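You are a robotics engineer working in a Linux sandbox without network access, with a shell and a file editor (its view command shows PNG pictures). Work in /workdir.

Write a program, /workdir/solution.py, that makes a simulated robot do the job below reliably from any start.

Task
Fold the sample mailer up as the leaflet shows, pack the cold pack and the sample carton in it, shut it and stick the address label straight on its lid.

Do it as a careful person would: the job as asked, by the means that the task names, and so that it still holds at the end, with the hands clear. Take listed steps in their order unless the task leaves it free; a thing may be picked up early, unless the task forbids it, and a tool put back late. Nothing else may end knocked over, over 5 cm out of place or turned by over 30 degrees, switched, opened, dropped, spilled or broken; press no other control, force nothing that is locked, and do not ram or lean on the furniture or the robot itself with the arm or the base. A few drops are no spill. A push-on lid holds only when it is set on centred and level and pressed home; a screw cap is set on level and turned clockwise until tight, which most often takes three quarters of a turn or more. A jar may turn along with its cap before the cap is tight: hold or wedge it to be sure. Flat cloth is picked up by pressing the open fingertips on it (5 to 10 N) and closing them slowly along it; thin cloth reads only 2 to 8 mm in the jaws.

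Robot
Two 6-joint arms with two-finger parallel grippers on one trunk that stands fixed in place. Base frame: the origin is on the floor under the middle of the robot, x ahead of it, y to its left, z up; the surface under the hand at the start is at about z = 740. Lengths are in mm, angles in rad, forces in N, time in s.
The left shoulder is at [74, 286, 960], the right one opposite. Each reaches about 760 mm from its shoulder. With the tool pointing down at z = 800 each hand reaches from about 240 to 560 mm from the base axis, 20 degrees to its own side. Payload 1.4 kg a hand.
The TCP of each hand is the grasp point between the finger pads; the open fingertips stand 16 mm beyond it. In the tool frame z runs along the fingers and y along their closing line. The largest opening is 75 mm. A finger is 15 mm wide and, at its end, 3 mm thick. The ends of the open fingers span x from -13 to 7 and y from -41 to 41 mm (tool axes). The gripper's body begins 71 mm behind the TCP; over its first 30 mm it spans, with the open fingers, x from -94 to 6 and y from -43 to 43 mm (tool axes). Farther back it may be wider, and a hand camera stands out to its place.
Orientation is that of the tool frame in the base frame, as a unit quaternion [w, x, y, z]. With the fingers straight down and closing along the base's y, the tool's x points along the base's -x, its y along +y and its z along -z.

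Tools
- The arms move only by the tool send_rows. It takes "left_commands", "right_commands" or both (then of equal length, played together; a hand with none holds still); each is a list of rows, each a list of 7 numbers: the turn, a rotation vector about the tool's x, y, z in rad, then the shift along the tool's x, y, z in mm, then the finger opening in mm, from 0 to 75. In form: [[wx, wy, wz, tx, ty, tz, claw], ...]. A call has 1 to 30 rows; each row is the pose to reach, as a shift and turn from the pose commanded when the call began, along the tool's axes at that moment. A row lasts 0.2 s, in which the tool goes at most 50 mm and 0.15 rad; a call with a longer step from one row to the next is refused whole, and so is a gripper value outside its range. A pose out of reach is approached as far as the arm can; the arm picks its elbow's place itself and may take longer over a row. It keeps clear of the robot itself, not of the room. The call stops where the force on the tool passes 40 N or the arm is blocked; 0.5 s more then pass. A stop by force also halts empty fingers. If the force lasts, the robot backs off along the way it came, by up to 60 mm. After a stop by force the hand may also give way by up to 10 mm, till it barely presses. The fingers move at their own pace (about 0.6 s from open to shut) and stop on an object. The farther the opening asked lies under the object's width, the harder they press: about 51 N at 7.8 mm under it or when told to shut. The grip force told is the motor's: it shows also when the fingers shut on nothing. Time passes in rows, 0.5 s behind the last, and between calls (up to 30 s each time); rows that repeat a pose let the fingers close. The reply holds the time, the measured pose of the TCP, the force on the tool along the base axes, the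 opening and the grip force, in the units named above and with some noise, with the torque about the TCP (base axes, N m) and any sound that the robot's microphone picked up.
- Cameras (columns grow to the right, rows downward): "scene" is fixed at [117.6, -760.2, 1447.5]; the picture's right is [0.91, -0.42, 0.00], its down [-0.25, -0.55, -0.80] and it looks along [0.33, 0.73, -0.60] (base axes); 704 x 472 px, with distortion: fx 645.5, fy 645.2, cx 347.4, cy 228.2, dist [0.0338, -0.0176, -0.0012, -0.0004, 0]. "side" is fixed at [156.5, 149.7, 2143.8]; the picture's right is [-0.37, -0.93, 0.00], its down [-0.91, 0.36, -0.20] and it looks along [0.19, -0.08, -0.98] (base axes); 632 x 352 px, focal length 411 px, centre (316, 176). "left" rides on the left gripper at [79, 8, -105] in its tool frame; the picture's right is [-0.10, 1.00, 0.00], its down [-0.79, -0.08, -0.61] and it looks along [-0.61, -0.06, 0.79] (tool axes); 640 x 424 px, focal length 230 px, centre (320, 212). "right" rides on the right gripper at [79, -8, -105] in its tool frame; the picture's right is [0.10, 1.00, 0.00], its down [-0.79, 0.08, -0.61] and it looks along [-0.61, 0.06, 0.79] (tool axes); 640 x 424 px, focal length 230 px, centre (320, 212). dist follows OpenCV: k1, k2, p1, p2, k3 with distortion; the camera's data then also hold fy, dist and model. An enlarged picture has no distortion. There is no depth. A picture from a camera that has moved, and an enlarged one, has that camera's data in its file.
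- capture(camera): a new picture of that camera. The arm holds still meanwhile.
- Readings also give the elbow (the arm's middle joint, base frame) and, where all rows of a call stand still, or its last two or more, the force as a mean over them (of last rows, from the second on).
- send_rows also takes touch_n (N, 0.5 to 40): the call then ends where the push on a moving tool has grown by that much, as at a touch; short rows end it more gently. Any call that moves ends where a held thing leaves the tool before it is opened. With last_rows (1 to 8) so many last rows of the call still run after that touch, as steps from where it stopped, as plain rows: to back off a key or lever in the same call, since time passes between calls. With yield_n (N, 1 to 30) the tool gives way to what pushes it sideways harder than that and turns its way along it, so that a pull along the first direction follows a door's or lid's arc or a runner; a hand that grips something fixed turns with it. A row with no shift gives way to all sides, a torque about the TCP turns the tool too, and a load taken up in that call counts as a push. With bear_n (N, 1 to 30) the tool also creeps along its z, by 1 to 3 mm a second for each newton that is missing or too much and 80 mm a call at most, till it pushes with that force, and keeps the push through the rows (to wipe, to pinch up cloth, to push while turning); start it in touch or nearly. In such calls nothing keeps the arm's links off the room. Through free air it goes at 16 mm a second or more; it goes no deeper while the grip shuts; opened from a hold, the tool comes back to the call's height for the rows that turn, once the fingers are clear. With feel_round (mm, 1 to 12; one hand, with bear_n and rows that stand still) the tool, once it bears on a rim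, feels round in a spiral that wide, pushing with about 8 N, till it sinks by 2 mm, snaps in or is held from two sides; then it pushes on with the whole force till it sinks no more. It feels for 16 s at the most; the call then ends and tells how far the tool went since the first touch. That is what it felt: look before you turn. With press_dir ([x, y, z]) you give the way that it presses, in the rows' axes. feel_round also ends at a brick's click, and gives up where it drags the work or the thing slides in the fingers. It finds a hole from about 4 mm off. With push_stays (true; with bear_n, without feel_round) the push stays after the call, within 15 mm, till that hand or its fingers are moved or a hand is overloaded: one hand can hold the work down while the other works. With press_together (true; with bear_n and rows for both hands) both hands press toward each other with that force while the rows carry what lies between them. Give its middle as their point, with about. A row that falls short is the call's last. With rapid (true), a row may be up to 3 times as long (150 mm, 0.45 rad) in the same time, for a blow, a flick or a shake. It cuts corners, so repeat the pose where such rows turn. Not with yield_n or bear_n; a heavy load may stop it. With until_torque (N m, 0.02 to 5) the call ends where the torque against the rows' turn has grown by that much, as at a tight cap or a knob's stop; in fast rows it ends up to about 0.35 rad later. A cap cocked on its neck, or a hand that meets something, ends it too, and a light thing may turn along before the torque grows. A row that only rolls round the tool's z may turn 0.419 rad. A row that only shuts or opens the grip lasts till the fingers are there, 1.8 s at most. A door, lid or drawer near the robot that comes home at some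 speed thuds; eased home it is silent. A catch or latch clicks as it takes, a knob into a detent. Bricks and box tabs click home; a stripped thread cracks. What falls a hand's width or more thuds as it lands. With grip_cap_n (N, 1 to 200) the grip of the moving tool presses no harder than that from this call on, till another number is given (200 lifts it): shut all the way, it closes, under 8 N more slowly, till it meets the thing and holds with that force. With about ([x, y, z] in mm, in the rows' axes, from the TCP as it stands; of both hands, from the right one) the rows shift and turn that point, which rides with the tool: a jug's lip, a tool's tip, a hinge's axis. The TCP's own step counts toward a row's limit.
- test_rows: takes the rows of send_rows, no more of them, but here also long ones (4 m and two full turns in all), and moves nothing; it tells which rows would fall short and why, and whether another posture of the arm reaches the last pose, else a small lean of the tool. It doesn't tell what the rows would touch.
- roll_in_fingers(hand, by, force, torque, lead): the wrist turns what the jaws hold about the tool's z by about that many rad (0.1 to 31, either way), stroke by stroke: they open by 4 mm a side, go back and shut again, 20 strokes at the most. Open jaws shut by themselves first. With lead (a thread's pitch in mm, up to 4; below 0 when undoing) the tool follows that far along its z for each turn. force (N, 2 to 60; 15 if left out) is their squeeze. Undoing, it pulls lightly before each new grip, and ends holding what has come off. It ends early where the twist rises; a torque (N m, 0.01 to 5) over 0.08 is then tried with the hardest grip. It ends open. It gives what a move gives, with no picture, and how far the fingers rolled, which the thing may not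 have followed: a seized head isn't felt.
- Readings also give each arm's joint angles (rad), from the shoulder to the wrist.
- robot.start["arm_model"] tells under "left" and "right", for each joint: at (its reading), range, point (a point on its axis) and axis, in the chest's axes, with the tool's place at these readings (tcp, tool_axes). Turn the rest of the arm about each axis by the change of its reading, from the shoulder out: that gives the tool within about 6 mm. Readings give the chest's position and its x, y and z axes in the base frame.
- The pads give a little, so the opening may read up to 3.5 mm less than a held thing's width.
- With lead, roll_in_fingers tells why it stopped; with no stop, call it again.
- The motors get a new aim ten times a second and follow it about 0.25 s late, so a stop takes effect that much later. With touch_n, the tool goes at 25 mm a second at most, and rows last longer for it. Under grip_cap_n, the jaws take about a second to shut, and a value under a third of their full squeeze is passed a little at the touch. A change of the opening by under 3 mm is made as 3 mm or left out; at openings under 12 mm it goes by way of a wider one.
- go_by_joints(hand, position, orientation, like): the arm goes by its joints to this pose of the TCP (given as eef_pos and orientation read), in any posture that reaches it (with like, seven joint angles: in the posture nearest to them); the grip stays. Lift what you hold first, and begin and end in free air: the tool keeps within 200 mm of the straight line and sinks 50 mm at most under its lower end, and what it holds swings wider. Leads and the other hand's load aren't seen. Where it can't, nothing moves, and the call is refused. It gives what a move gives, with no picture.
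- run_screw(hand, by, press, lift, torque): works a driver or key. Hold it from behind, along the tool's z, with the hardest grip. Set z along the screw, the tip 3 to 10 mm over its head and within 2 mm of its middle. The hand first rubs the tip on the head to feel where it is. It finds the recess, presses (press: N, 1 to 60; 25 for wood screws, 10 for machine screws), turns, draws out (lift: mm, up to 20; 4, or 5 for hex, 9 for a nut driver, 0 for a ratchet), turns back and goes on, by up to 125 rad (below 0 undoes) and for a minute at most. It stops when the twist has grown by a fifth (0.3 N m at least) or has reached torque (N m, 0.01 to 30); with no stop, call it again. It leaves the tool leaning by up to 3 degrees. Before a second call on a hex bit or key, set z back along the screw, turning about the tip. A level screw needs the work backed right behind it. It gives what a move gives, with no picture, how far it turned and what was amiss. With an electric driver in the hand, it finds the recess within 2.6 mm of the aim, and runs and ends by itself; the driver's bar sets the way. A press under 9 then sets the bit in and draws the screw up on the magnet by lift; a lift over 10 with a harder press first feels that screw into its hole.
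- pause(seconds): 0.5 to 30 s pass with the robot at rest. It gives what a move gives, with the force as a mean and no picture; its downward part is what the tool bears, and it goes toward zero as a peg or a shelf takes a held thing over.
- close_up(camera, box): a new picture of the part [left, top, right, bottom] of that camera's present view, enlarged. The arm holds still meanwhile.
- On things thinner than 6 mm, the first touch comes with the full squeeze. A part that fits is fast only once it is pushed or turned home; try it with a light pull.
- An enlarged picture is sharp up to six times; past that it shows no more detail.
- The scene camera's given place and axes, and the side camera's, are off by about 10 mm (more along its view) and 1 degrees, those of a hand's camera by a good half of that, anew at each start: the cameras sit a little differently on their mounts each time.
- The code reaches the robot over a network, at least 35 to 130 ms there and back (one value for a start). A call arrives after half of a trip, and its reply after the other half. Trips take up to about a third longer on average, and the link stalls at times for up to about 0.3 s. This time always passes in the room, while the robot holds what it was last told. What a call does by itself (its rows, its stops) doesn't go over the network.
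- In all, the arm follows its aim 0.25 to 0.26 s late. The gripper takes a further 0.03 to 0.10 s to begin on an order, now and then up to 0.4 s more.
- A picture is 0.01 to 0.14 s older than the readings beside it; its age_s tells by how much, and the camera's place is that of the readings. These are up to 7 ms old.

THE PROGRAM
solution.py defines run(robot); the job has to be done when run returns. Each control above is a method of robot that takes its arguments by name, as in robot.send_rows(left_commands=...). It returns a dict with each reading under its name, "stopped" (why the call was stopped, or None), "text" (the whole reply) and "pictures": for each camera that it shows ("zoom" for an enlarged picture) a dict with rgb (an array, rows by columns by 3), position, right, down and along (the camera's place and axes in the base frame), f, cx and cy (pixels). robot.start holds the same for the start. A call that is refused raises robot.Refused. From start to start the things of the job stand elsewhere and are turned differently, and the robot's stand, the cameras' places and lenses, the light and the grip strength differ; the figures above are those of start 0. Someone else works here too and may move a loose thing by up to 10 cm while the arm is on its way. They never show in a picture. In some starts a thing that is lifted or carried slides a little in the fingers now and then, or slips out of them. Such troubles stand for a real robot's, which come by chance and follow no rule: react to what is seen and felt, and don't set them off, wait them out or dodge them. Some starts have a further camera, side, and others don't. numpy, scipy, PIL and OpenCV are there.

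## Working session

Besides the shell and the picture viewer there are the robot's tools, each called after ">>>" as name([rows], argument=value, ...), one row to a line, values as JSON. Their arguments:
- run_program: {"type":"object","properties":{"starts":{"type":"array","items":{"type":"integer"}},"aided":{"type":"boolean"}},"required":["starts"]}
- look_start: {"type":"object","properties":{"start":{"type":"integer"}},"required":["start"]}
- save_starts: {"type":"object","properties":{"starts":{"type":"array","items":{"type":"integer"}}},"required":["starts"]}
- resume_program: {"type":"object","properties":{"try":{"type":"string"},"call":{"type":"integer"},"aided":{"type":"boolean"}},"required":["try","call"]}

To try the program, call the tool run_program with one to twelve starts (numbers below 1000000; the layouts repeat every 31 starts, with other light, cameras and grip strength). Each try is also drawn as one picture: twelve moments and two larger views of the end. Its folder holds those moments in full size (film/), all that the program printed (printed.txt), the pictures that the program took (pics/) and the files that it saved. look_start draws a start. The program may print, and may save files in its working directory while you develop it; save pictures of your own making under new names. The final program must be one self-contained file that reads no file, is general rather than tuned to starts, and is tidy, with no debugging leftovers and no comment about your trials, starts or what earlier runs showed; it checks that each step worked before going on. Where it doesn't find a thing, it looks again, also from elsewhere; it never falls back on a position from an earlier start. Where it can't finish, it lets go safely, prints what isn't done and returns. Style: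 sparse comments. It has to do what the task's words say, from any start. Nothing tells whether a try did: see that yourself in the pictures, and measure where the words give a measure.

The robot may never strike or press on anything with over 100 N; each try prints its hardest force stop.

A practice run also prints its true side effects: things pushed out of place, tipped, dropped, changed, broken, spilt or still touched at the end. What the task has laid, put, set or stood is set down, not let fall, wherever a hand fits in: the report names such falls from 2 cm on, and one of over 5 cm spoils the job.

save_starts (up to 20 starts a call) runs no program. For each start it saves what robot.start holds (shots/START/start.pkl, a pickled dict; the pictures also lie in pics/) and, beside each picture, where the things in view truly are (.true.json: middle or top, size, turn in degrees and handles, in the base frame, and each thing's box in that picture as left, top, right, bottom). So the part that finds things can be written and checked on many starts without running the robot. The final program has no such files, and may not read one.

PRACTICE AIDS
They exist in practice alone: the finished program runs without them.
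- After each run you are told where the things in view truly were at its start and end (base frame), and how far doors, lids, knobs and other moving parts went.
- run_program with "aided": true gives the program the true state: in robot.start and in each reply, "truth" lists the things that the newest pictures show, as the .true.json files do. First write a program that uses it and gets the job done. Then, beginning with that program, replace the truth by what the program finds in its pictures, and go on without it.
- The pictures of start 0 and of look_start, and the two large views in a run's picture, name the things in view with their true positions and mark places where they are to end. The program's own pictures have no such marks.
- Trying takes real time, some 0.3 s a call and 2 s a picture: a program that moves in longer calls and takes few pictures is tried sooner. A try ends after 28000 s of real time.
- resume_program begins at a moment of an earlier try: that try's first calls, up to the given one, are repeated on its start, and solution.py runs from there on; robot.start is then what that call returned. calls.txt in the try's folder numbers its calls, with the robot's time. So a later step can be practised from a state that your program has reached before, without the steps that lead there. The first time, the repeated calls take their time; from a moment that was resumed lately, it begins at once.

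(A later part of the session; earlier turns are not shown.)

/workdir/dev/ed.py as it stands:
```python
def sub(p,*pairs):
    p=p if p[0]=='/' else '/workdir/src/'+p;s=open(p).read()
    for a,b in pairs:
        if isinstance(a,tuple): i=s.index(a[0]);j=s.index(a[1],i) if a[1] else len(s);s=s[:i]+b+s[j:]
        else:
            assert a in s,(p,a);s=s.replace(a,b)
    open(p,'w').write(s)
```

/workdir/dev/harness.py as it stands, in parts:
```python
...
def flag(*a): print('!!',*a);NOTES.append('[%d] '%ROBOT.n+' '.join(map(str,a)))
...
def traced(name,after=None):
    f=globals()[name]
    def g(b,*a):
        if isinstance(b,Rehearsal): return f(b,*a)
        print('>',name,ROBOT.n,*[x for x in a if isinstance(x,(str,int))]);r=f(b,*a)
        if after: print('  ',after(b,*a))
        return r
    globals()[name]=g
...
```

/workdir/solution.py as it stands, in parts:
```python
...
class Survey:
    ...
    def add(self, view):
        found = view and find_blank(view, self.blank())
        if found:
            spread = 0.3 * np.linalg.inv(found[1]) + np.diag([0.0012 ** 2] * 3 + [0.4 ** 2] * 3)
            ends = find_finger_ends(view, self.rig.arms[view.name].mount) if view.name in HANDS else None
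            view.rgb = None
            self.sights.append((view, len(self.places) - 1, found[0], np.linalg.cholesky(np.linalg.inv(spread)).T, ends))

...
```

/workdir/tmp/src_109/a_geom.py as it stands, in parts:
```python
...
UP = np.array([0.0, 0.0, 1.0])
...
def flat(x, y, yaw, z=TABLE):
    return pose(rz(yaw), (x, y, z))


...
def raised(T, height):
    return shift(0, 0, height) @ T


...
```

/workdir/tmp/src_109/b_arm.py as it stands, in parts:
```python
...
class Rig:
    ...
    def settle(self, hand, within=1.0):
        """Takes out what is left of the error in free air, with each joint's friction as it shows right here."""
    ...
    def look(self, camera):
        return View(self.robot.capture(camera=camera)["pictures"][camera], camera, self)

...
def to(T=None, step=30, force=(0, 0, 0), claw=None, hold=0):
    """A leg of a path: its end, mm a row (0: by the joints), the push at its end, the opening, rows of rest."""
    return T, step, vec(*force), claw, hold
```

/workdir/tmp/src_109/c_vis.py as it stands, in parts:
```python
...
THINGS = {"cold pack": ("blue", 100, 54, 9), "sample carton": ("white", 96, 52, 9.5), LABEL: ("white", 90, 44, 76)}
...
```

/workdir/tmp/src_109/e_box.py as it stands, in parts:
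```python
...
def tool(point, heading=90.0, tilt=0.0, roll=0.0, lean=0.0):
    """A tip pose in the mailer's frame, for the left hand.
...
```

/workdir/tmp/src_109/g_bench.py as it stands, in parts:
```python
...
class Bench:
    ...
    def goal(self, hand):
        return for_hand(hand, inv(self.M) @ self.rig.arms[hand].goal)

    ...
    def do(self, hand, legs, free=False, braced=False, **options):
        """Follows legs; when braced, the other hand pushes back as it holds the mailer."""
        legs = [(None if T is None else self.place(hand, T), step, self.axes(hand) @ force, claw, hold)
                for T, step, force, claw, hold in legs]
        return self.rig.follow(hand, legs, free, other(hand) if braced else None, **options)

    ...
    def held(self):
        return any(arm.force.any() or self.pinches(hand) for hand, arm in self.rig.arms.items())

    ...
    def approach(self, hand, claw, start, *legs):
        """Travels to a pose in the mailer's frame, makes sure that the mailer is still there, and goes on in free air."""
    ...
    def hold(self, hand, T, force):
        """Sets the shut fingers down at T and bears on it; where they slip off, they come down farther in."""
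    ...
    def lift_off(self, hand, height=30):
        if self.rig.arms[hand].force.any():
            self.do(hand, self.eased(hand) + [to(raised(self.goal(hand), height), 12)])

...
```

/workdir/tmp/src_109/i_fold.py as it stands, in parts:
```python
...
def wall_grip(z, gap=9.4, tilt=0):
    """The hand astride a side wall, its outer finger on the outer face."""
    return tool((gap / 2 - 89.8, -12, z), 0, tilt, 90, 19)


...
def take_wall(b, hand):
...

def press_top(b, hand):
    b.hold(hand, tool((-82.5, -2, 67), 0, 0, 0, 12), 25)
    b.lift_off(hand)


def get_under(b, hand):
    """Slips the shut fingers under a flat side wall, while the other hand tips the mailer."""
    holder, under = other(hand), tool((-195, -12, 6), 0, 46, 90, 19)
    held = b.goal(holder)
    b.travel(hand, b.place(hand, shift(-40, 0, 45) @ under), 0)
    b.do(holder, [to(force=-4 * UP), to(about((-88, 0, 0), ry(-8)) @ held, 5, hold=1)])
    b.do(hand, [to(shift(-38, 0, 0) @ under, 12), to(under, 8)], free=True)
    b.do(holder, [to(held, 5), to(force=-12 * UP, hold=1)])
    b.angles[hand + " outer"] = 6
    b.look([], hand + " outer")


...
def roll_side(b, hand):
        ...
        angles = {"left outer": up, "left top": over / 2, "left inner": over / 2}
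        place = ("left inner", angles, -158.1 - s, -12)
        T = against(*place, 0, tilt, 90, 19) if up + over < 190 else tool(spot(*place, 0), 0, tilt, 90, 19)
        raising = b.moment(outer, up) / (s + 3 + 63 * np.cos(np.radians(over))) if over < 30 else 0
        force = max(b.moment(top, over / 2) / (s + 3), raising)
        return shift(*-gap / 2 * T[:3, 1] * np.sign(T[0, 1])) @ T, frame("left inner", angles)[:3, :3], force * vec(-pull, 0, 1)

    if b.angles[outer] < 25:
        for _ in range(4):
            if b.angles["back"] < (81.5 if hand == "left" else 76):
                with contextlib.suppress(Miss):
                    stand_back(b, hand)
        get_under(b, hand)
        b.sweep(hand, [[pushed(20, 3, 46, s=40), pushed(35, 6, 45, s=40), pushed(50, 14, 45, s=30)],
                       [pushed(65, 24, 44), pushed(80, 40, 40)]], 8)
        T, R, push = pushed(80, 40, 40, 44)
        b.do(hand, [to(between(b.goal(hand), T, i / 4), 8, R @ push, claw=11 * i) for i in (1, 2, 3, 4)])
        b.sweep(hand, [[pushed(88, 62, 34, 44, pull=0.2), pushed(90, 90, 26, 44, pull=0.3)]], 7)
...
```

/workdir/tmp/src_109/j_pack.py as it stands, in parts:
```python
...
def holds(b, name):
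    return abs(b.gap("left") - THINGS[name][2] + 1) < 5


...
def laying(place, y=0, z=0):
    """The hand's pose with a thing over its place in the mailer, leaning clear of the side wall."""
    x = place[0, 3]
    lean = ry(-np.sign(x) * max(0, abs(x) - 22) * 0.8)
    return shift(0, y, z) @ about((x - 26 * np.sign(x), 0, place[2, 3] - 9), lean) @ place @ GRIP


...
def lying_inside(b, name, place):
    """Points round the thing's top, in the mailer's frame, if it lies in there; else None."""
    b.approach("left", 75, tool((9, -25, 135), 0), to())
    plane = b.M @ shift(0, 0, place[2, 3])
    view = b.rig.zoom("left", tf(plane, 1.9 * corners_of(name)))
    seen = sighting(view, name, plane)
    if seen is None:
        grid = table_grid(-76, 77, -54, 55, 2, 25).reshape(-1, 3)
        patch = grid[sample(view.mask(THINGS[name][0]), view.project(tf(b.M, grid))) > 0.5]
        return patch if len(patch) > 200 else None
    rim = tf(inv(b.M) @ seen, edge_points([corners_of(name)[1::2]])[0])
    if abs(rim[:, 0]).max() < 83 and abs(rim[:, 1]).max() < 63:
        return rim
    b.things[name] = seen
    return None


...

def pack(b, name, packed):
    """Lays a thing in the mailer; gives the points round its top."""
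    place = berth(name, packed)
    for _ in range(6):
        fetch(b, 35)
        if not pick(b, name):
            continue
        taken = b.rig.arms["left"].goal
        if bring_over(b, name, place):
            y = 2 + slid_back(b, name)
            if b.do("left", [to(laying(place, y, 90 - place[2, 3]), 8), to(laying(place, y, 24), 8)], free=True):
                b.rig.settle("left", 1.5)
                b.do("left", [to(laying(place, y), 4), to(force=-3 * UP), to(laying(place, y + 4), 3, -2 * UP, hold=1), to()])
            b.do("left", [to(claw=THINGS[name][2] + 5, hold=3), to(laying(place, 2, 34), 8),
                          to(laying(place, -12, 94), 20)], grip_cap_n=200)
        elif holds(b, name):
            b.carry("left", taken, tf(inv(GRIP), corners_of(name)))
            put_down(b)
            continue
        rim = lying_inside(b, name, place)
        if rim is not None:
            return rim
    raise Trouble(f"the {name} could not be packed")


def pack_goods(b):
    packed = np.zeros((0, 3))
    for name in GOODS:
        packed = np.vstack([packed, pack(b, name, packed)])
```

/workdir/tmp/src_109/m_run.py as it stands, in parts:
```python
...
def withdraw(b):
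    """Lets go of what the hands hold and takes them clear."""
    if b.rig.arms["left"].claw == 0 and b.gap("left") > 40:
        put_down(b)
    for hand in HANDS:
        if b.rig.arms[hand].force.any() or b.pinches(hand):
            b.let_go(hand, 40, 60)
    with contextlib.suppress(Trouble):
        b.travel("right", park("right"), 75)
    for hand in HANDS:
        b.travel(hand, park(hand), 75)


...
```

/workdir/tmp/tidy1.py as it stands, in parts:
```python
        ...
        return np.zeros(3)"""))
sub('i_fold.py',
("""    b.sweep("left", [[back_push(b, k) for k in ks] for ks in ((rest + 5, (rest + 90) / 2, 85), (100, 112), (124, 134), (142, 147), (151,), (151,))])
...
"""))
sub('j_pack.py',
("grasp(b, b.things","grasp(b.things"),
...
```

```bash
cd /workdir && cat dev/ed.py && cat > tmp/e110.py <<'EOF'
import sys;sys.path.insert(0,'dev')
from ed import sub
sub('i_fold.py',
('''def press_top(b, hand):
    b.hold(hand, tool((-82.5, -2, 67), 0, 0, 0, 12), 25)
    b.lift_off(hand)
''','''def press_top(b, hand):
    """Presses a side wall's tabs home from above, with the hand turned aside if the other one holds the mailer."""
    b.hold(hand, wall_grip(67, 13.6) if b.held() else tool((-82.5, -2, 67), 0, 0, 0, 12), 25)
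    b.lift_off(hand)
'''),
('''        for _ in range(4):
            if b.angles["back"] < (81.5 if hand == "left" else 76):''','''        for _ in range(4):
            if b.angles["back"] < (83 if hand == "left" else 76):'''),
('''        press_top(b, hand)
        take_wall(b, hand)
''','''        with contextlib.suppress(Trouble):
            press_top(b, hand)
        take_wall(b, hand)
'''))
sub('j_pack.py',
('''    b.approach("left", 75, tool((9, -25, 135), 0), to())
''','''    b.approach("left", 75, tool((9, -25, 135), 0), to())
    b.look([])
'''),
('''def pack(b, name, packed):''','''def lay_down(b, place, y):
    """Takes the thing in the hand along the floor up to the back wall, out of the tuck flap's way, and sets it down."""
    b.do("left", [to(laying(place, y, 6), 4), to(laying(place, y + 8, 6), 2, hold=1), to(laying(place, y + 8), 3),
                  to(force=-3 * UP, hold=1), to()])


def leave(b, name, place):
    opening = to(claw=THINGS[name][2] + 5, hold=3)
    b.do("left", [opening, to(raised(b.goal("left"), 34), 8), to(laying(place, -12, 94), 20)], grip_cap_n=200)


def set_back(b, name, rim):
    """Takes hold of a thing that lies too near the front wall, and lays it down again."""
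    x, y, z = rim.mean(0)
    place = flat(x, y, 90, z - THINGS[name][3])
    b.approach("left", THINGS[name][2] + 10, laying(place, 0, 96 - place[2, 3]), to(laying(place, 0, 30), 8))
    b.rig.settle("left")
    b.do("left", [to(laying(place, 0, -1), 4, hold=1)])
    b.do("left", [to(claw=0, hold=7)], grip_cap_n=8)
    if holds(b, name):
        lay_down(b, place, 4 - y)
    leave(b, name, place)


def pack(b, name, packed):'''),
('''                b.do("left", [to(laying(place, y), 4), to(force=-3 * UP), to(laying(place, y + 4), 3, -2 * UP, hold=1), to()])
            b.do("left", [to(claw=THINGS[name][2] + 5, hold=3), to(laying(place, 2, 34), 8),
                          to(laying(place, -12, 94), 20)], grip_cap_n=200)
''','''                lay_down(b, place, y)
            leave(b, name, place)
'''),
('''        rim = lying_inside(b, name, place)
        if rim is not None:
            return rim
''','''        rim = lying_inside(b, name, place)
        for _ in range(2):
            if rim is not None and rim[:, 1].min() < -52 and np.ptp(rim[:, 0]) < 66:
                with contextlib.suppress(Miss):
                    set_back(b, name, rim)
                rim = lying_inside(b, name, place)
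        if rim is not None:
            return rim
'''))
EOF
python tmp/e110.py && sed -n '/^def lying_inside/,/^def put_down/p' src/j_pack.py
```

```text
def sub(p,*pairs):
    p=p if p[0]=='/' else '/workdir/src/'+p;s=open(p).read()
    for a,b in pairs:
        if isinstance(a,tuple): i=s.index(a[0]);j=s.index(a[1],i) if a[1] else len(s);s=s[:i]+b+s[j:]
        else:
            assert a in s,(p,a);s=s.replace(a,b)
    open(p,'w').write(s)
def lying_inside(b, name, place):
    """Points round the thing's top, in the mailer's frame, if it lies in there; else None."""
    b.approach("left", 75, tool((9, -25, 135), 0), to())
    b.look([])
    plane = b.M @ shift(0, 0, place[2, 3])
    view = b.rig.zoom("left", tf(plane, 1.9 * corners_of(name)))
    seen = sighting(view, name, plane)
    if seen is None:
        grid = table_grid(-76, 77, -54, 55, 2, 25).reshape(-1, 3)
        patch = grid[sample(view.mask(THINGS[name][0]), view.project(tf(b.M, grid))) > 0.5]
        return patch if len(patch) > 200 else None
    rim = tf(inv(b.M) @ seen, edge_points([corners_of(name)[1::2]])[0])
    if abs(rim[:, 0]).max() < 83 and abs(rim[:, 1]).max() < 63:
        return rim
    b.things[name] = seen
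    return None


def put_down(b):
```

```bash
cd /workdir && cat > tmp/e110b.py <<'EOF'
import sys;sys.path.insert(0,'dev')
from ed import sub
sub('i_fold.py',
(('def press_top(b, hand):','def get_under'),'''def press_top(b, hand, T):
    """Presses a side wall's tabs home from above."""
    b.hold(hand, T, 25)
    b.lift_off(hand)


'''),
('''            press_top(b, hand)
        take_wall''','''            press_top(b, hand, wall_grip(67, 13.6))
        take_wall'''),
('''        press_top(b, hand)
        b.lookout''','''        press_top(b, hand, tool((-82.5, -2, 67), 0, 0, 0, 12))
        b.lookout'''))
sub('j_pack.py',
('abs(rim[:, 0]).max() < 83 and abs(rim[:, 1]).max() < 63','abs(rim[:, 0]).max() < 85 and abs(rim[:, 1]).max() < 66'),
('''def set_back(b, name, rim):''','''def set_back(b, name, place):'''),
('''    x, y, z = rim.mean(0)
    place = flat(x, y, 90, z - THINGS[name][3])
''',''),
('lay_down(b, place, 4 - y)','lay_down(b, place, 4 - place[1, 3])'),
('set_back(b, name, rim)','set_back(b, name, flat(*rim.mean(0)[:2], 90, place[2, 3]))'))
EOF
python tmp/e110b.py && cat > dev/x3.py <<'EOF'
# stress: first seating of each side is left undone, first laying of one good is too far forward
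_seat=seat_tabs;SEEN=set()
def seat_tabs(b,hand):
    if isinstance(b,Rehearsal) or hand in SEEN: return _seat(b,hand)
    SEEN.add(hand);push=(1,4)[int(abs(ROBOT.start['left_eef_pos'][0])*10+(hand=='left'))%2]
    b.do(hand,[to(force=-push*UP,hold=3)]);flag('stub seat',hand,push,b.rig.heard);return 'click' in b.rig.heard
_lay=lay_down
def lay_down(b,place,y):
    pick=int(abs(ROBOT.start['left_eef_pos'][1])*10)%2
    if isinstance(b,Rehearsal) or 'laid' in SEEN or (place[0,3]>0)!=pick: return _lay(b,place,y)
    SEEN.add('laid');flag('stub lay',place[0,3])
    b.do('left',[to(laying(place,y,6),4),to(laying(place,y-14,6),2,hold=1),to(laying(place,y-14),3),to(force=-3*UP,hold=1),to()])
traced('set_back');traced('press_top',lambda b,*a:b.rig.heard)
EOF
cat dev/build.py; python dev/build.py dev keep quiet lab dev/x3.py && tail -20 solution.py | cut -c1-150
```

```text
import sys,glob,base64,zlib
# build.py                      -> the plain program
# build.py dev [flags] [ck.pkl] [extra.py] -> with the development overlay
s=''.join(open(f).read() for f in sorted(glob.glob('/workdir/src/?_*.py')))
if len(sys.argv)>1:
    a=sys.argv[2:];ck=[x for x in a if x.endswith('.pkl')];ex=[x for x in a if x.endswith('.py')]
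    s=s.replace("if step(*args):","if logged(step, args):")
    s=s.replace("agreed = misfit <","print('misfit %.2f sights'%misfit,len(self.sights));agreed = misfit <")
    s+='\nFLAGS=%r\n'%dict((x+'=1').split('=')[:2] for x in a if x not in ck+ex)
    s+='STATE=%r\n'%(base64.b64encode(zlib.compress(open(ck[0],'rb').read())).decode() if ck else None)
    s+=open('/workdir/dev/harness.py').read()+''.join(open(x).read() for x in ex)
compile(s,'solution.py','exec');open('/workdir/solution.py','w').write(s)
traced('stand_back',lambda b,*a:angs(b.angles))
traced('right_again')
_fit_held=fit_held
def fit_held(view,tip,grip):
    r=_fit_held(view,tip,grip);t=ROBOT.last.get(LABEL);o=''
    if t: o='true '+fmt1(inv(tip@inv(grip))@BENCH.off@flat(*t['centre'][:2],t['yaw'],t['centre'][2]))+' tilt %s'%t.get('tilt')
    print('  fit_held',ROBOT.n,None if r is None else fmt1(grip@inv(r)),o);return r
# stress: first seating of each side is left undone, first laying of one good is too far forward
_seat=seat_tabs;SEEN=set()
def seat_tabs(b,hand):
    if isinstance(b,Rehearsal) or hand in SEEN: return _seat(b,hand)
    SEEN.add(hand);push=(1,4)[int(abs(ROBOT.start['left_eef_pos'][0])*10+(hand=='left'))%2]
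    b.do(hand,[to(force=-push*UP,hold=3)]);flag('stub seat',hand,push,b.rig.heard);return 'click' in b.rig.heard
_lay=lay_down
def lay_down(b,place,y):
    pick=int(abs(ROBOT.start['left_eef_pos'][1])*10)%2
    if isinstance(b,Rehearsal) or 'laid' in SEEN or (place[0,3]>0)!=pick: return _lay(b,place,y)
    SEEN.add('laid');flag('stub lay',place[0,3])
    b.do('left',[to(laying(place,y,6),4),to(laying(place,y-14,6),2,hold=1),to(laying(place,y-14),3),to(force=-3*UP,hold=1),to()])
traced('set_back');traced('press_top',lambda b,*a:b.rig.heard)
```

>>> run_program(starts=[128,98,132,135,144,10,14,15,16,18,19,21], aided=true)

```text
start 128: the program ran to its end; ended at 1522 s after 819 calls; force stops 0; side effects: none; picture: runs/110_start128/film.png
truly, at the start (base frame, mm): sample mailer middle [474.0, 64.0, 741.0], turned 138.0 degrees; cold pack middle [613.0, 269.0, 749.0], turned -15.0 degrees; sample mailer inside top [471.0, 61.0, 743.0], turned 138.0 degrees; sample carton middle [504.0, 356.0, 749.0], turned 10.0 degrees; address label middle [655.0, -391.0, 816.0], turned -56.0 degrees; sample mailer right lid wing middle [279.0, -4.0, 741.0], turned to 0.0 degrees (shut 90.0, open 0.0); sample mailer tuck flap middle [299.0, -134.0, 741.0], turned to -0.0 degrees (shut 90.0, open 0.0); sample mailer lid middle [355.0, -70.0, 741.0], turned to -0.0 degrees (shut 90.0, open 0.0); sample mailer right back ear middle [332.0, 71.0, 741.0], turned to 0.0 degrees (shut 90.0, open 0.0); sample mailer back wall middle [414.0, -4.0, 741.0], turned to -0.0 degrees (shut 90.0, open 0.0); sample mailer left lid wing middle [430.0, -137.0, 741.0], turned to 0.0 degrees (shut 90.0, open 0.0); sample mailer left back ear middle [498.0, -77.0,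 741.0], turned to 0.0 degrees (shut 90.0, open 0.0); sample mailer right outer wall middle [384.0, 143.0, 741.0], turned to -0.0 degrees (shut 90.0, open 0.0); sample mailer right wall top middle [358.0, 167.0, 741.0], turned to 0.0 degrees (shut 90.0, open 0.0); sample mailer right inner wall middle [333.0, 189.0, 741.0], turned to 0.0 degrees (shut 90.0, open 0.0); sample mailer left outer wall middle [564.0, -16.0, 741.0], turned to -0.0 degrees (shut 90.0, open 0.0)
truly, at the end (base frame, mm): sample mailer middle [407.0, 91.0, 741.0], turned -69.0 degrees; cold pack middle [425.0, 61.0, 752.0], turned 21.0 degrees; sample mailer inside top [411.0, 93.0, 743.0], turned -69.0 degrees; sample carton middle [402.0, 121.0, 752.0], turned 21.0 degrees; address label middle [414.0, 72.0, 804.0], turned -68.0 degrees; sample mailer left wall top middle [376.0, 171.0, 805.0], turned to 89.2 degrees (shut 90.0, open 0.0); sample mailer left outer wall middle [375.0, 174.0, 773.0], turned to 89.6 degrees (shut 90.0, open 0.0); sample mailer left front ear middle [345.0, 158.0, 772.0], turned to 89.5 degrees (shut 90.0, open 0.0); sample mailer left inner wall middle [377.0, 167.0, 774.0], turned to 90.1 degrees (shut 90.0, open 0.0); sample mailer left back ear middle [406.0, 182.0, 771.0], turned to 89.5 degrees (shut 90.0, open 0.0); sample mailer left lid wing middle [382.0, 158.0, 779.0], turned to 103.1 degrees (shut 90.0, open 0.0); sample mailer lid middle [408.0, 91.0, 802.0], turned to 91.3 degrees (shut 90.0, open 0.0)
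truly, parts that move: sample mailer right lid wing turns from 90 (shut) to 0 (open) degrees: 0 at the start, -1.7 to 154.3 on the way, 89.1 at the end; sample mailer tuck flap turns from 90 (shut) to 0 (open) degrees: -0 at the start, -0 to 136.7 on the way, 88.2 at the end; sample mailer lid turns from 90 (shut) to 0 (open) degrees: -0 at the start, -1.5 to 91.5 on the way, 91.3 at the end; sample mailer right back ear turns from 90 (shut) to 0 (open) degrees: 0 at the start, -41.3 to 172 on the way, 89.6 at the end; sample mailer back wall turns from 90 (shut) to 0 (open) degrees: -0 at the start, -4.5 to 151.2 on the way, 91 at the end; sample mailer left lid wing turns from 90 (shut) to 0 (open) degrees: 0 at the start, 0 to 172 on the way, 103.1 at the end; sample mailer left back ear turns from 90 (shut) to 0 (open) degrees: 0 at the start, -38.5 to 172 on the way, 89.5 at the end; sample mailer right outer wall turns from 90 (shut) to 0 (open) degrees: -0 at the start, -0 to 90.5 on the way, 89.6 at the end
[439] stop in roll_side<roll_sides stopped in row 6 (left hand): the held thing left the tool; the commanded pose is now the measured one
[442] stub seat left 4 
[453] failed roll_side_left gaps 60.5 2.1 FW91 BW86 LFE90 LBE90 LO51 LT55 LI64 RFE95 RBE94
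[486] stub seat right 1 
[496] failed roll_side_right gaps 8.5 60.5 FW90 BW87 LFE90 LBE90 LO90 LT90 LI90 RFE90 RBE90 RO50 RT12 RI106
[576] stub lay 36.0
done calls 819 pics 280 2115s

start 98: the program ran to its end; ended at 1442 s after 778 calls; force stops 0; side effects: none; picture: runs/110_start98/film.png
truly, at the start (base frame, mm): sample mailer middle [387.0, 43.0, 741.0], turned -11.0 degrees; cold pack middle [607.0, 480.0, 749.0], turned 46.0 degrees; sample mailer inside top [388.0, 47.0, 743.0], turned -11.0 degrees; sample carton middle [481.0, 431.0, 749.0], turned 103.0 degrees; address label middle [537.0, -176.0, 816.0], turned -89.0 degrees; sample mailer left front ear middle [262.0, -24.0, 741.0], turned to -0.0 degrees (shut 90.0, open 0.0); sample mailer front wall middle [371.0, -45.0, 741.0], turned to 0.0 degrees (shut 90.0, open 0.0); sample mailer left outer wall middle [270.0, 66.0, 741.0], turned to -0.0 degrees (shut 90.0, open 0.0); sample mailer left wall top middle [235.0, 72.0, 741.0], turned to -0.0 degrees (shut 90.0, open 0.0); sample mailer left inner wall middle [202.0, 79.0, 741.0], turned to -0.0 degrees (shut 90.0, open 0.0); sample mailer left back ear middle [295.0, 152.0, 741.0], turned to 0.0 degrees (shut 90.0, open 0.0); sample mailer right front ear middle [480.0, -65.0, 741.0], turned to -0.0 degrees (shut 90.0, open 0.0); sample mailer back wall middle [404.0, 132.0, 741.0], turned to -0.0 degrees (shut 90.0, open 0.0); sample mailer right outer wall middle [505.0, 21.0, 741.0], turned to -0.0 degrees (shut 90.0, open 0.0); sample mailer right wall top middle [540.0, 14.0, 741.0], turned to 0.0 degrees (shut 90.0, open 0.0); sample mailer left lid wing middle [323.0, 239.0, 741.0], turned to 0.0 degrees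 (shut 90.0, open 0.0)
truly, at the end (base frame, mm): sample mailer middle [367.0, 39.0, 741.0], turned -88.0 degrees; cold pack middle [371.0, 22.0, 752.0], turned 2.0 degrees; sample mailer inside top [371.0, 39.0, 743.0], turned -88.0 degrees; sample carton middle [371.0, 75.0, 752.0], turned 2.0 degrees; address label middle [365.0, 22.0, 804.0], turned -87.0 degrees; sample mailer left wall top middle [364.0, 124.0, 805.0], turned to 89.1 degrees (shut 90.0, open 0.0); sample mailer left front ear middle [331.0, 123.0, 772.0], turned to 89.5 degrees (shut 90.0, open 0.0); sample mailer left outer wall middle [364.0, 127.0, 773.0], turned to 89.6 degrees (shut 90.0, open 0.0); sample mailer left inner wall middle [364.0, 120.0, 774.0], turned to 90.2 degrees (shut 90.0, open 0.0); sample mailer left lid wing middle [365.0, 110.0, 779.0], turned to 103.1 degrees (shut 90.0, open 0.0); sample mailer left back ear middle [396.0, 125.0, 771.0], turned to 89.5 degrees (shut 90.0, open 0.0)
truly, parts that move: sample mailer left front ear turns from 90 (shut) to 0 (open) degrees: -0 at the start, -0 to 172 on the way, 89.5 at the end; sample mailer front wall turns from 90 (shut) to 0 (open) degrees: 0 at the start, -0.1 to 91.3 on the way, 89.1 at the end; sample mailer left outer wall turns from 90 (shut) to 0 (open) degrees: -0 at the start, -5.3 to 90.6 on the way, 89.6 at the end; sample mailer left wall top turns from 90 (shut) to 0 (open) degrees: -0 at the start, -0 to 94.8 on the way, 89.1 at the end; sample mailer left inner wall turns from 90 (shut) to 0 (open) degrees: -0 at the start, -0 to 112.2 on the way, 90.2 at the end; sample mailer left back ear turns from 90 (shut) to 0 (open) degrees: 0 at the start, -27 to 172 on the way, 89.5 at the end; sample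 mailer right front ear turns from 90 (shut) to 0 (open) degrees: -0 at the start, -0.1 to 172 on the way, 89.5 at the end; sample mailer back wall turns from 90 (shut) to 0 (open) degrees: -0 at the start, -0 to 147.9 on the way, 91.2 at the end
[282] stop in take_front<raise_walls stopped in row 4 (left hand): the held thing left the tool; the commanded pose is now the measured one
[419] stub seat left 4 
[429] failed roll_side_left gaps 59.6 2.3 FW90 BW85 LFE90 LBE90 LO52 LT26 LI58 RFE96 RBE88
[460] stop in roll_side<roll_sides stopped in row 6 (right hand): the held thing left the tool; the commanded pose is now the measured one
[463] stub seat right 1 
[547] stub lay 36.0
done calls 778 pics 263 1984s

start 132: the program ran to its end; ended at 1483 s after 784 calls; force stops 1, the hardest at 40 N; side effects: none; picture: runs/110_start132/film.png
truly, at the start (base frame, mm): sample mailer middle [451.0, 19.0, 741.0], turned -155.0 degrees; cold pack middle [335.0, 244.0, 749.0], turned -38.0 degrees; sample mailer inside top [452.0, 16.0, 743.0], turned -155.0 degrees; sample carton middle [373.0, 404.0, 749.0], turned -22.0 degrees; address label middle [413.0, -388.0, 816.0], turned -55.0 degrees; sample mailer right inner wall middle [280.0, -62.0, 741.0], turned to 0.0 degrees (shut 90.0, open 0.0); sample mailer right wall top middle [311.0, -47.0, 741.0], turned to 0.0 degrees (shut 90.0, open 0.0); sample mailer right outer wall middle [342.0, -32.0, 741.0], turned to -0.0 degrees (shut 90.0, open 0.0); sample mailer front wall middle [412.0, 101.0, 741.0], turned to 0.0 degrees (shut 90.0, open 0.0); sample mailer right front ear middle [312.0, 52.0, 741.0], turned to -0.0 degrees (shut 90.0, open 0.0); sample mailer right back ear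 middle [388.0, -109.0, 741.0], turned to 0.0 degrees (shut 90.0, open 0.0); sample mailer left front ear middle [513.0, 147.0, 741.0], turned to -0.0 degrees (shut 90.0, open 0.0); sample mailer right lid wing middle [437.0, -187.0, 741.0], turned to 0.0 degrees (shut 90.0, open 0.0); sample mailer left outer wall middle [559.0, 71.0, 741.0], turned to -0.0 degrees (shut 90.0, open 0.0); sample mailer back wall middle [489.0, -63.0, 741.0], turned to -0.0 degrees (shut 90.0, open 0.0); sample mailer left wall top middle [591.0, 85.0, 741.0], turned to 0.0 degrees (shut 90.0, open 0.0)
truly, at the end (base frame, mm): sample mailer middle [399.0, 106.0, 741.0], turned -83.0 degrees; cold pack middle [403.0, 67.0, 752.0], turned 6.0 degrees; sample mailer inside top [403.0, 106.0, 743.0], turned -83.0 degrees; sample carton middle [397.0, 133.0, 752.0], turned 7.0 degrees; address label middle [401.0, 87.0, 804.0], turned -82.0 degrees; label feeder middle [463.0, -353.0, 777.0], turned -55.0 degrees; sample mailer left wall top middle [389.0, 190.0, 805.0], turned to 88.3 degrees (shut 90.0, open 0.0); sample mailer left front ear middle [356.0, 186.0, 772.0], turned to 89.5 degrees (shut 90.0, open 0.0); sample mailer left outer wall middle [388.0, 193.0, 773.0], turned to 89.6 degrees (shut 90.0, open 0.0); sample mailer left inner wall middle [389.0, 186.0, 774.0], turned to 91.1 degrees (shut 90.0, open 0.0); sample mailer left lid wing middle [391.0, 177.0, 779.0], turned to 103.2 degrees (shut 90.0, open 0.0); sample mailer left back ear middle [421.0, 194.0, 771.0], turned to 89.5 degrees (shut 90.0, open 0.0); sample mailer front wall middle [341.0, 98.0, 773.0], turned to 89.4 degrees (shut 90.0, open 0.0); sample mailer tuck flap middle [344.0, 98.0, 772.0],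 turned to 88.3 degrees (shut 90.0, open 0.0); sample mailer lid middle [400.0, 106.0, 802.0], turned to 91.3 degrees (shut 90.0, open 0.0)
truly, parts that move: sample mailer right inner wall turns from 90 (shut) to 0 (open) degrees: 0 at the start, 0 to 109 on the way, 86.3 at the end; sample mailer right wall top turns from 90 (shut) to 0 (open) degrees: 0 at the start, -0.2 to 99.5 on the way, 93 at the end; sample mailer right outer wall turns from 90 (shut) to 0 (open) degrees: -0 at the start, -0 to 90.5 on the way, 89.6 at the end; sample mailer front wall turns from 90 (shut) to 0 (open) degrees: 0 at the start, 0 to 90.7 on the way, 89.4 at the end; sample mailer right front ear turns from 90 (shut) to 0 (open) degrees: -0 at the start, -0 to 172 on the way, 89.5 at the end; sample mailer right back ear turns from 90 (shut) to 0 (open) degrees: 0 at the start, -29.2 to 172 on the way, 89.5 at the end; sample mailer left front ear turns from 90 (shut) to 0 (open) degrees: -0 at the start, -0 to 172 on the way, 89.5 at the end; sample mailer right lid wing turns from 90 (shut) to 0 (open) degrees: 0 at the start, 0 to 148.8 on the way, 89 at the end
[277] stop in take_front<raise_walls stopped in row 5 (left hand): the held thing left the tool; the commanded pose is now the measured one
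[413] stub seat left 4 
[423] failed roll_side_left gaps 60.5 2.1 FW90 BW86 LFE90 LBE90 LO51 LT57 LI58 RFE96 RBE89
[467] stop in roll_side<roll_sides stopped in row 6 (right hand): the held thing left the tool; the commanded pose is now the measured one
[470] stub seat right 1 
[498] stop in roll_sides<run stopped in row 5 (left hand): the force on the tool passed its limit at 40 N (the readings are from after the 
[585] stub lay -30.0
done calls 784 pics 269 2075s

start 135: the program ran to its end; ended at 1639 s after 866 calls; force stops 1, the hardest at 40 N; side effects: none; picture: runs/110_start135/film.png
truly, at the start (base frame, mm): sample mailer middle [424.0, 235.0, 741.0], turned 174.0 degrees; cold pack middle [436.0, 531.0, 749.0], turned 106.0 degrees; sample mailer inside top [423.0, 231.0, 743.0], turned 174.0 degrees; sample carton middle [310.0, 416.0, 749.0], turned 20.0 degrees; address label middle [531.0, -207.0, 816.0], turned -60.0 degrees; sample mailer right lid wing middle [306.0, 66.0, 741.0], turned to 0.0 degrees (shut 90.0, open 0.0); sample mailer right back ear middle [304.0, 157.0, 741.0], turned to 0.0 degrees (shut 90.0, open 0.0); sample mailer right front ear middle [322.0, 335.0, 741.0], turned to -0.0 degrees (shut 90.0, open 0.0); sample mailer lid middle [406.0, 56.0, 741.0], turned to -0.0 degrees (shut 90.0, open 0.0); sample mailer tuck flap middle [398.0, -28.0, 741.0], turned to -0.0 degrees (shut 90.0, open 0.0); sample mailer back wall middle [415.0, 145.0, 741.0], turned to -0.0 degrees (shut 90.0, open 0.0); sample mailer right outer wall middle [304.0, 247.0, 741.0], turned to -0.0 degrees (shut 90.0, open 0.0); sample mailer right wall top middle [270.0, 250.0, 741.0], turned to -0.0 degrees (shut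 90.0, open 0.0); sample mailer front wall middle [433.0, 325.0, 741.0], turned to 0.0 degrees (shut 90.0, open 0.0); sample mailer right inner wall middle [236.0, 253.0, 741.0], turned to -0.0 degrees (shut 90.0, open 0.0); sample mailer left lid wing middle [506.0, 46.0, 741.0], turned to 0.0 degrees (shut 90.0, open 0.0)
truly, at the end (base frame, mm): sample mailer middle [391.0, 103.0, 741.0], turned -90.0 degrees; cold pack middle [394.0, 67.0, 752.0], turned 0.0 degrees; sample mailer inside top [395.0, 103.0, 743.0], turned -90.0 degrees; sample carton middle [396.0, 136.0, 752.0], turned 0.0 degrees; address label middle [392.0, 92.0, 804.0], turned -90.0 degrees; sample mailer left wall top middle [391.0, 188.0, 805.0], turned to 89.0 degrees (shut 90.0, open 0.0); sample mailer left front ear middle [358.0, 187.0, 772.0], turned to 89.5 degrees (shut 90.0, open 0.0); sample mailer left outer wall middle [391.0, 191.0, 773.0], turned to 89.6 degrees (shut 90.0, open 0.0); sample mailer left inner wall middle [391.0, 184.0, 774.0], turned to 90.4 degrees (shut 90.0, open 0.0); sample mailer left lid wing middle [392.0, 174.0, 779.0], turned to 103.1 degrees (shut 90.0, open 0.0); sample mailer left back ear middle [423.0, 188.0, 771.0], turned to 89.5 degrees (shut 90.0, open 0.0); sample mailer front wall middle [332.0, 102.0, 773.0], turned to 89.4 degrees (shut 90.0, open 0.0); sample mailer tuck flap middle [335.0, 102.0, 772.0], turned to 88.2 degrees (shut 90.0, open 0.0); sample mailer lid middle [392.0, 103.0, 802.0], turned to 91.4 degrees (shut 90.0, open 0.0)
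truly, parts that move: sample mailer right lid wing turns from 90 (shut) to 0 (open) degrees: 0 at the start, -1.4 to 148.5 on the way, 89 at the end; sample mailer right back ear turns from 90 (shut) to 0 (open) degrees: 0 at the start, -31.7 to 172 on the way, 89.5 at the end; sample mailer right front ear turns from 90 (shut) to 0 (open) degrees: -0 at the start, -0 to 171.5 on the way, 89.5 at the end; sample mailer lid turns from 90 (shut) to 0 (open) degrees: -0 at the start, -4.1 to 91.4 on the way, 91.4 at the end; sample mailer tuck flap turns from 90 (shut) to 0 (open) degrees: -0 at the start, -0 to 134 on the way, 88.2 at the end; sample mailer back wall turns from 90 (shut) to 0 (open) degrees: -0 at the start, -4 to 149 on the way, 90.9 at the end; sample mailer right outer wall turns from 90 (shut) to 0 (open) degrees: -0 at the start, -0 to 90.5 on the way, 89.6 at the end; sample mailer right wall top turns from 90 (shut) to 0 (open) degrees: -0 at the start, -0.3 to 99.5 on the way, 93.1 at the end
[33] failed find_mailer gaps 60.0 60.0 
[454] stub seat left 4 
[464] failed roll_side_left gaps 60.4 2.0 FW91 BW86 LFE90 LBE90 LO51 LT36 LI79 RFE95 RBE89
[506] stub seat right 1 
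[531] stop in roll_sides<run stopped in row 5 (left hand): the force on the tool passed its limit at 40 N (the readings are from after the 
[623] stop in bring_over<pack stopped in row 12 (left hand): the held thing left the tool; the commanded pose is now the measured one
[661] stub lay -30.0
done calls 866 pics 304 2153s

start 144: the program ran to its end; ended at 1421 s after 769 calls; force stops 0; side effects: none; picture: runs/110_start144/film.png
truly, at the start (base frame, mm): sample mailer middle [343.0, 57.0, 741.0], turned -73.0 degrees; cold pack middle [351.0, 457.0, 749.0], turned -21.0 degrees; sample mailer inside top [347.0, 58.0, 743.0], turned -73.0 degrees; sample carton middle [505.0, 362.0, 749.0], turned -180.0 degrees; address label middle [302.0, -342.0, 816.0], turned -54.0 degrees; sample mailer right front ear middle [291.0, -76.0, 741.0], turned to -0.0 degrees (shut 90.0, open 0.0); sample mailer left wall top middle [297.0, 205.0, 741.0], turned to 0.0 degrees (shut 90.0, open 0.0); sample mailer left inner wall middle [287.0, 237.0, 741.0], turned to 0.0 degrees (shut 90.0, open 0.0); sample mailer left outer wall middle [308.0, 171.0, 741.0], turned to -0.0 degrees (shut 90.0, open 0.0); sample mailer front wall middle [257.0, 30.0, 741.0], turned to 0.0 degrees (shut 90.0, open 0.0); sample mailer left back ear middle [395.0, 189.0, 741.0], turned to 0.0 degrees (shut 90.0, open 0.0); sample mailer right outer wall middle [379.0, -58.0, 741.0], turned to -0.0 degrees (shut 90.0, open 0.0); sample mailer right wall top middle [389.0, -91.0, 741.0], turned to 0.0 degrees (shut 90.0, open 0.0); sample mailer left front ear middle [225.0, 136.0, 741.0], turned to -0.0 degrees (shut 90.0, open 0.0); sample mailer right inner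 wall middle [399.0, -124.0, 741.0], turned to 0.0 degrees (shut 90.0, open 0.0); sample mailer left lid wing middle [485.0, 206.0, 741.0], turned to 0.0 degrees (shut 90.0, open 0.0)
truly, at the end (base frame, mm): sample mailer middle [389.0, 112.0, 741.0], turned -81.0 degrees; cold pack middle [388.0, 75.0, 752.0], turned 8.0 degrees; sample mailer inside top [393.0, 113.0, 743.0], turned -81.0 degrees; sample carton middle [392.0, 140.0, 752.0], turned -170.0 degrees; address label middle [302.0, -342.0, 816.0], turned -54.0 degrees; label feeder middle [352.0, -306.0, 777.0], turned -54.0 degrees; sample mailer left wall top middle [376.0, 197.0, 804.0], turned to 92.0 degrees (shut 90.0, open 0.0); sample mailer left front ear middle [343.0, 191.0, 772.0], turned to 89.5 degrees (shut 90.0, open 0.0); sample mailer left outer wall middle [375.0, 200.0, 773.0], turned to 89.6 degrees (shut 90.0, open 0.0); sample mailer left inner wall middle [376.0, 193.0, 773.0], turned to 87.3 degrees (shut 90.0, open 0.0); sample mailer left lid wing middle [377.0, 183.0, 789.0], turned to 103.2 degrees (shut 90.0, open 0.0); sample mailer left back ear middle [408.0, 202.0, 772.0], turned to 89.5 degrees (shut 90.0, open 0.0); sample mailer tuck flap middle [335.0, 104.0, 790.0], turned to 94.7 degrees (shut 90.0, open 0.0); sample mailer lid middle [392.0, 113.0, 811.0], turned to 83.8 degrees (shut 90.0, open 0.0); sample mailer front wall middle [331.0, 103.0, 773.0], turned to 89.5 degrees (shut 90.0, open 0.0)
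truly, parts that move: sample mailer right front ear turns from 90 (shut) to 0 (open) degrees: -0 at the start, -0 to 172 on the way, 89.6 at the end; sample mailer left wall top turns from 90 (shut) to 0 (open) degrees: 0 at the start, 0 to 98.5 on the way, 92 at the end; sample mailer left inner wall turns from 90 (shut) to 0 (open) degrees: 0 at the start, 0 to 103.2 on the way, 87.3 at the end; sample mailer left outer wall turns from 90 (shut) to 0 (open) degrees: -0 at the start, -7 to 90.6 on the way, 89.6 at the end; sample mailer front wall turns from 90 (shut) to 0 (open) degrees: 0 at the start, 0 to 90.5 on the way, 89.5 at the end; sample mailer left back ear turns from 90 (shut) to 0 (open) degrees: 0 at the start, -30.3 to 172 on the way, 89.5 at the end; sample mailer right outer wall turns from 90 (shut) to 0 (open) degrees: -0 at the start, -0 to 90.5 on the way, 89.6 at the end; sample mailer right wall top turns from 90 (shut) to 0 (open) degrees: 0 at the start, -0.3 to 99.4 on the way, 87.7 at the end
[220] stop in take_front<pull_to_site stopped in row 4 (left hand): the held thing left the tool; the commanded pose is now the measured one
[418] stub seat left 4 
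[468] stub seat right 1 
[556] stub lay 36.0
[697] failed shut_lid gaps 59.8 59.8 FW90 BW90 LID82 TK89 LFE90 LBE90 LO90 LT90 LI90 LW102 RFE90 RBE90 RO90 RT90 RI90 RW84
[714] failed shut_lid gaps 60.3 59.8 FW90 BW90 LID82 TK89 LFE90 LBE90 LO90 LT90 LI90 LW102 RFE90 RBE90 RO90 RT90 RI90 RW84
[731] failed shut_lid gaps 60.3 59.8 FW90 BW90 LID82 TK89 LFE90 LBE90 LO90 LT90 LI90 LW102 RFE90 RBE90 RO90 RT90 RI90 RW84
[748] failed shut_lid gaps 59.6 59.8 FW90 BW90 LID82 TK89 LFE90 LBE90 LO90 LT90 LI90 LW102 RFE90 RBE90 RO90 RT90 RI90 RW84
[765] failed shut_lid gaps 59.6 59.8 FW90 BW90 LID82 TK89 LFE90 LBE90 LO90 LT90 LI90 LW102 RFE90 RBE90 RO90 RT90 RI90 RW84
ENDED in 8 shutting the lid: Trouble('the lid does not shut') calls 769 pics 277 2022s

start 10: the program ran to its end; ended at 1462 s after 794 calls; force stops 0; side effects: none; picture: runs/110_start10/film.png
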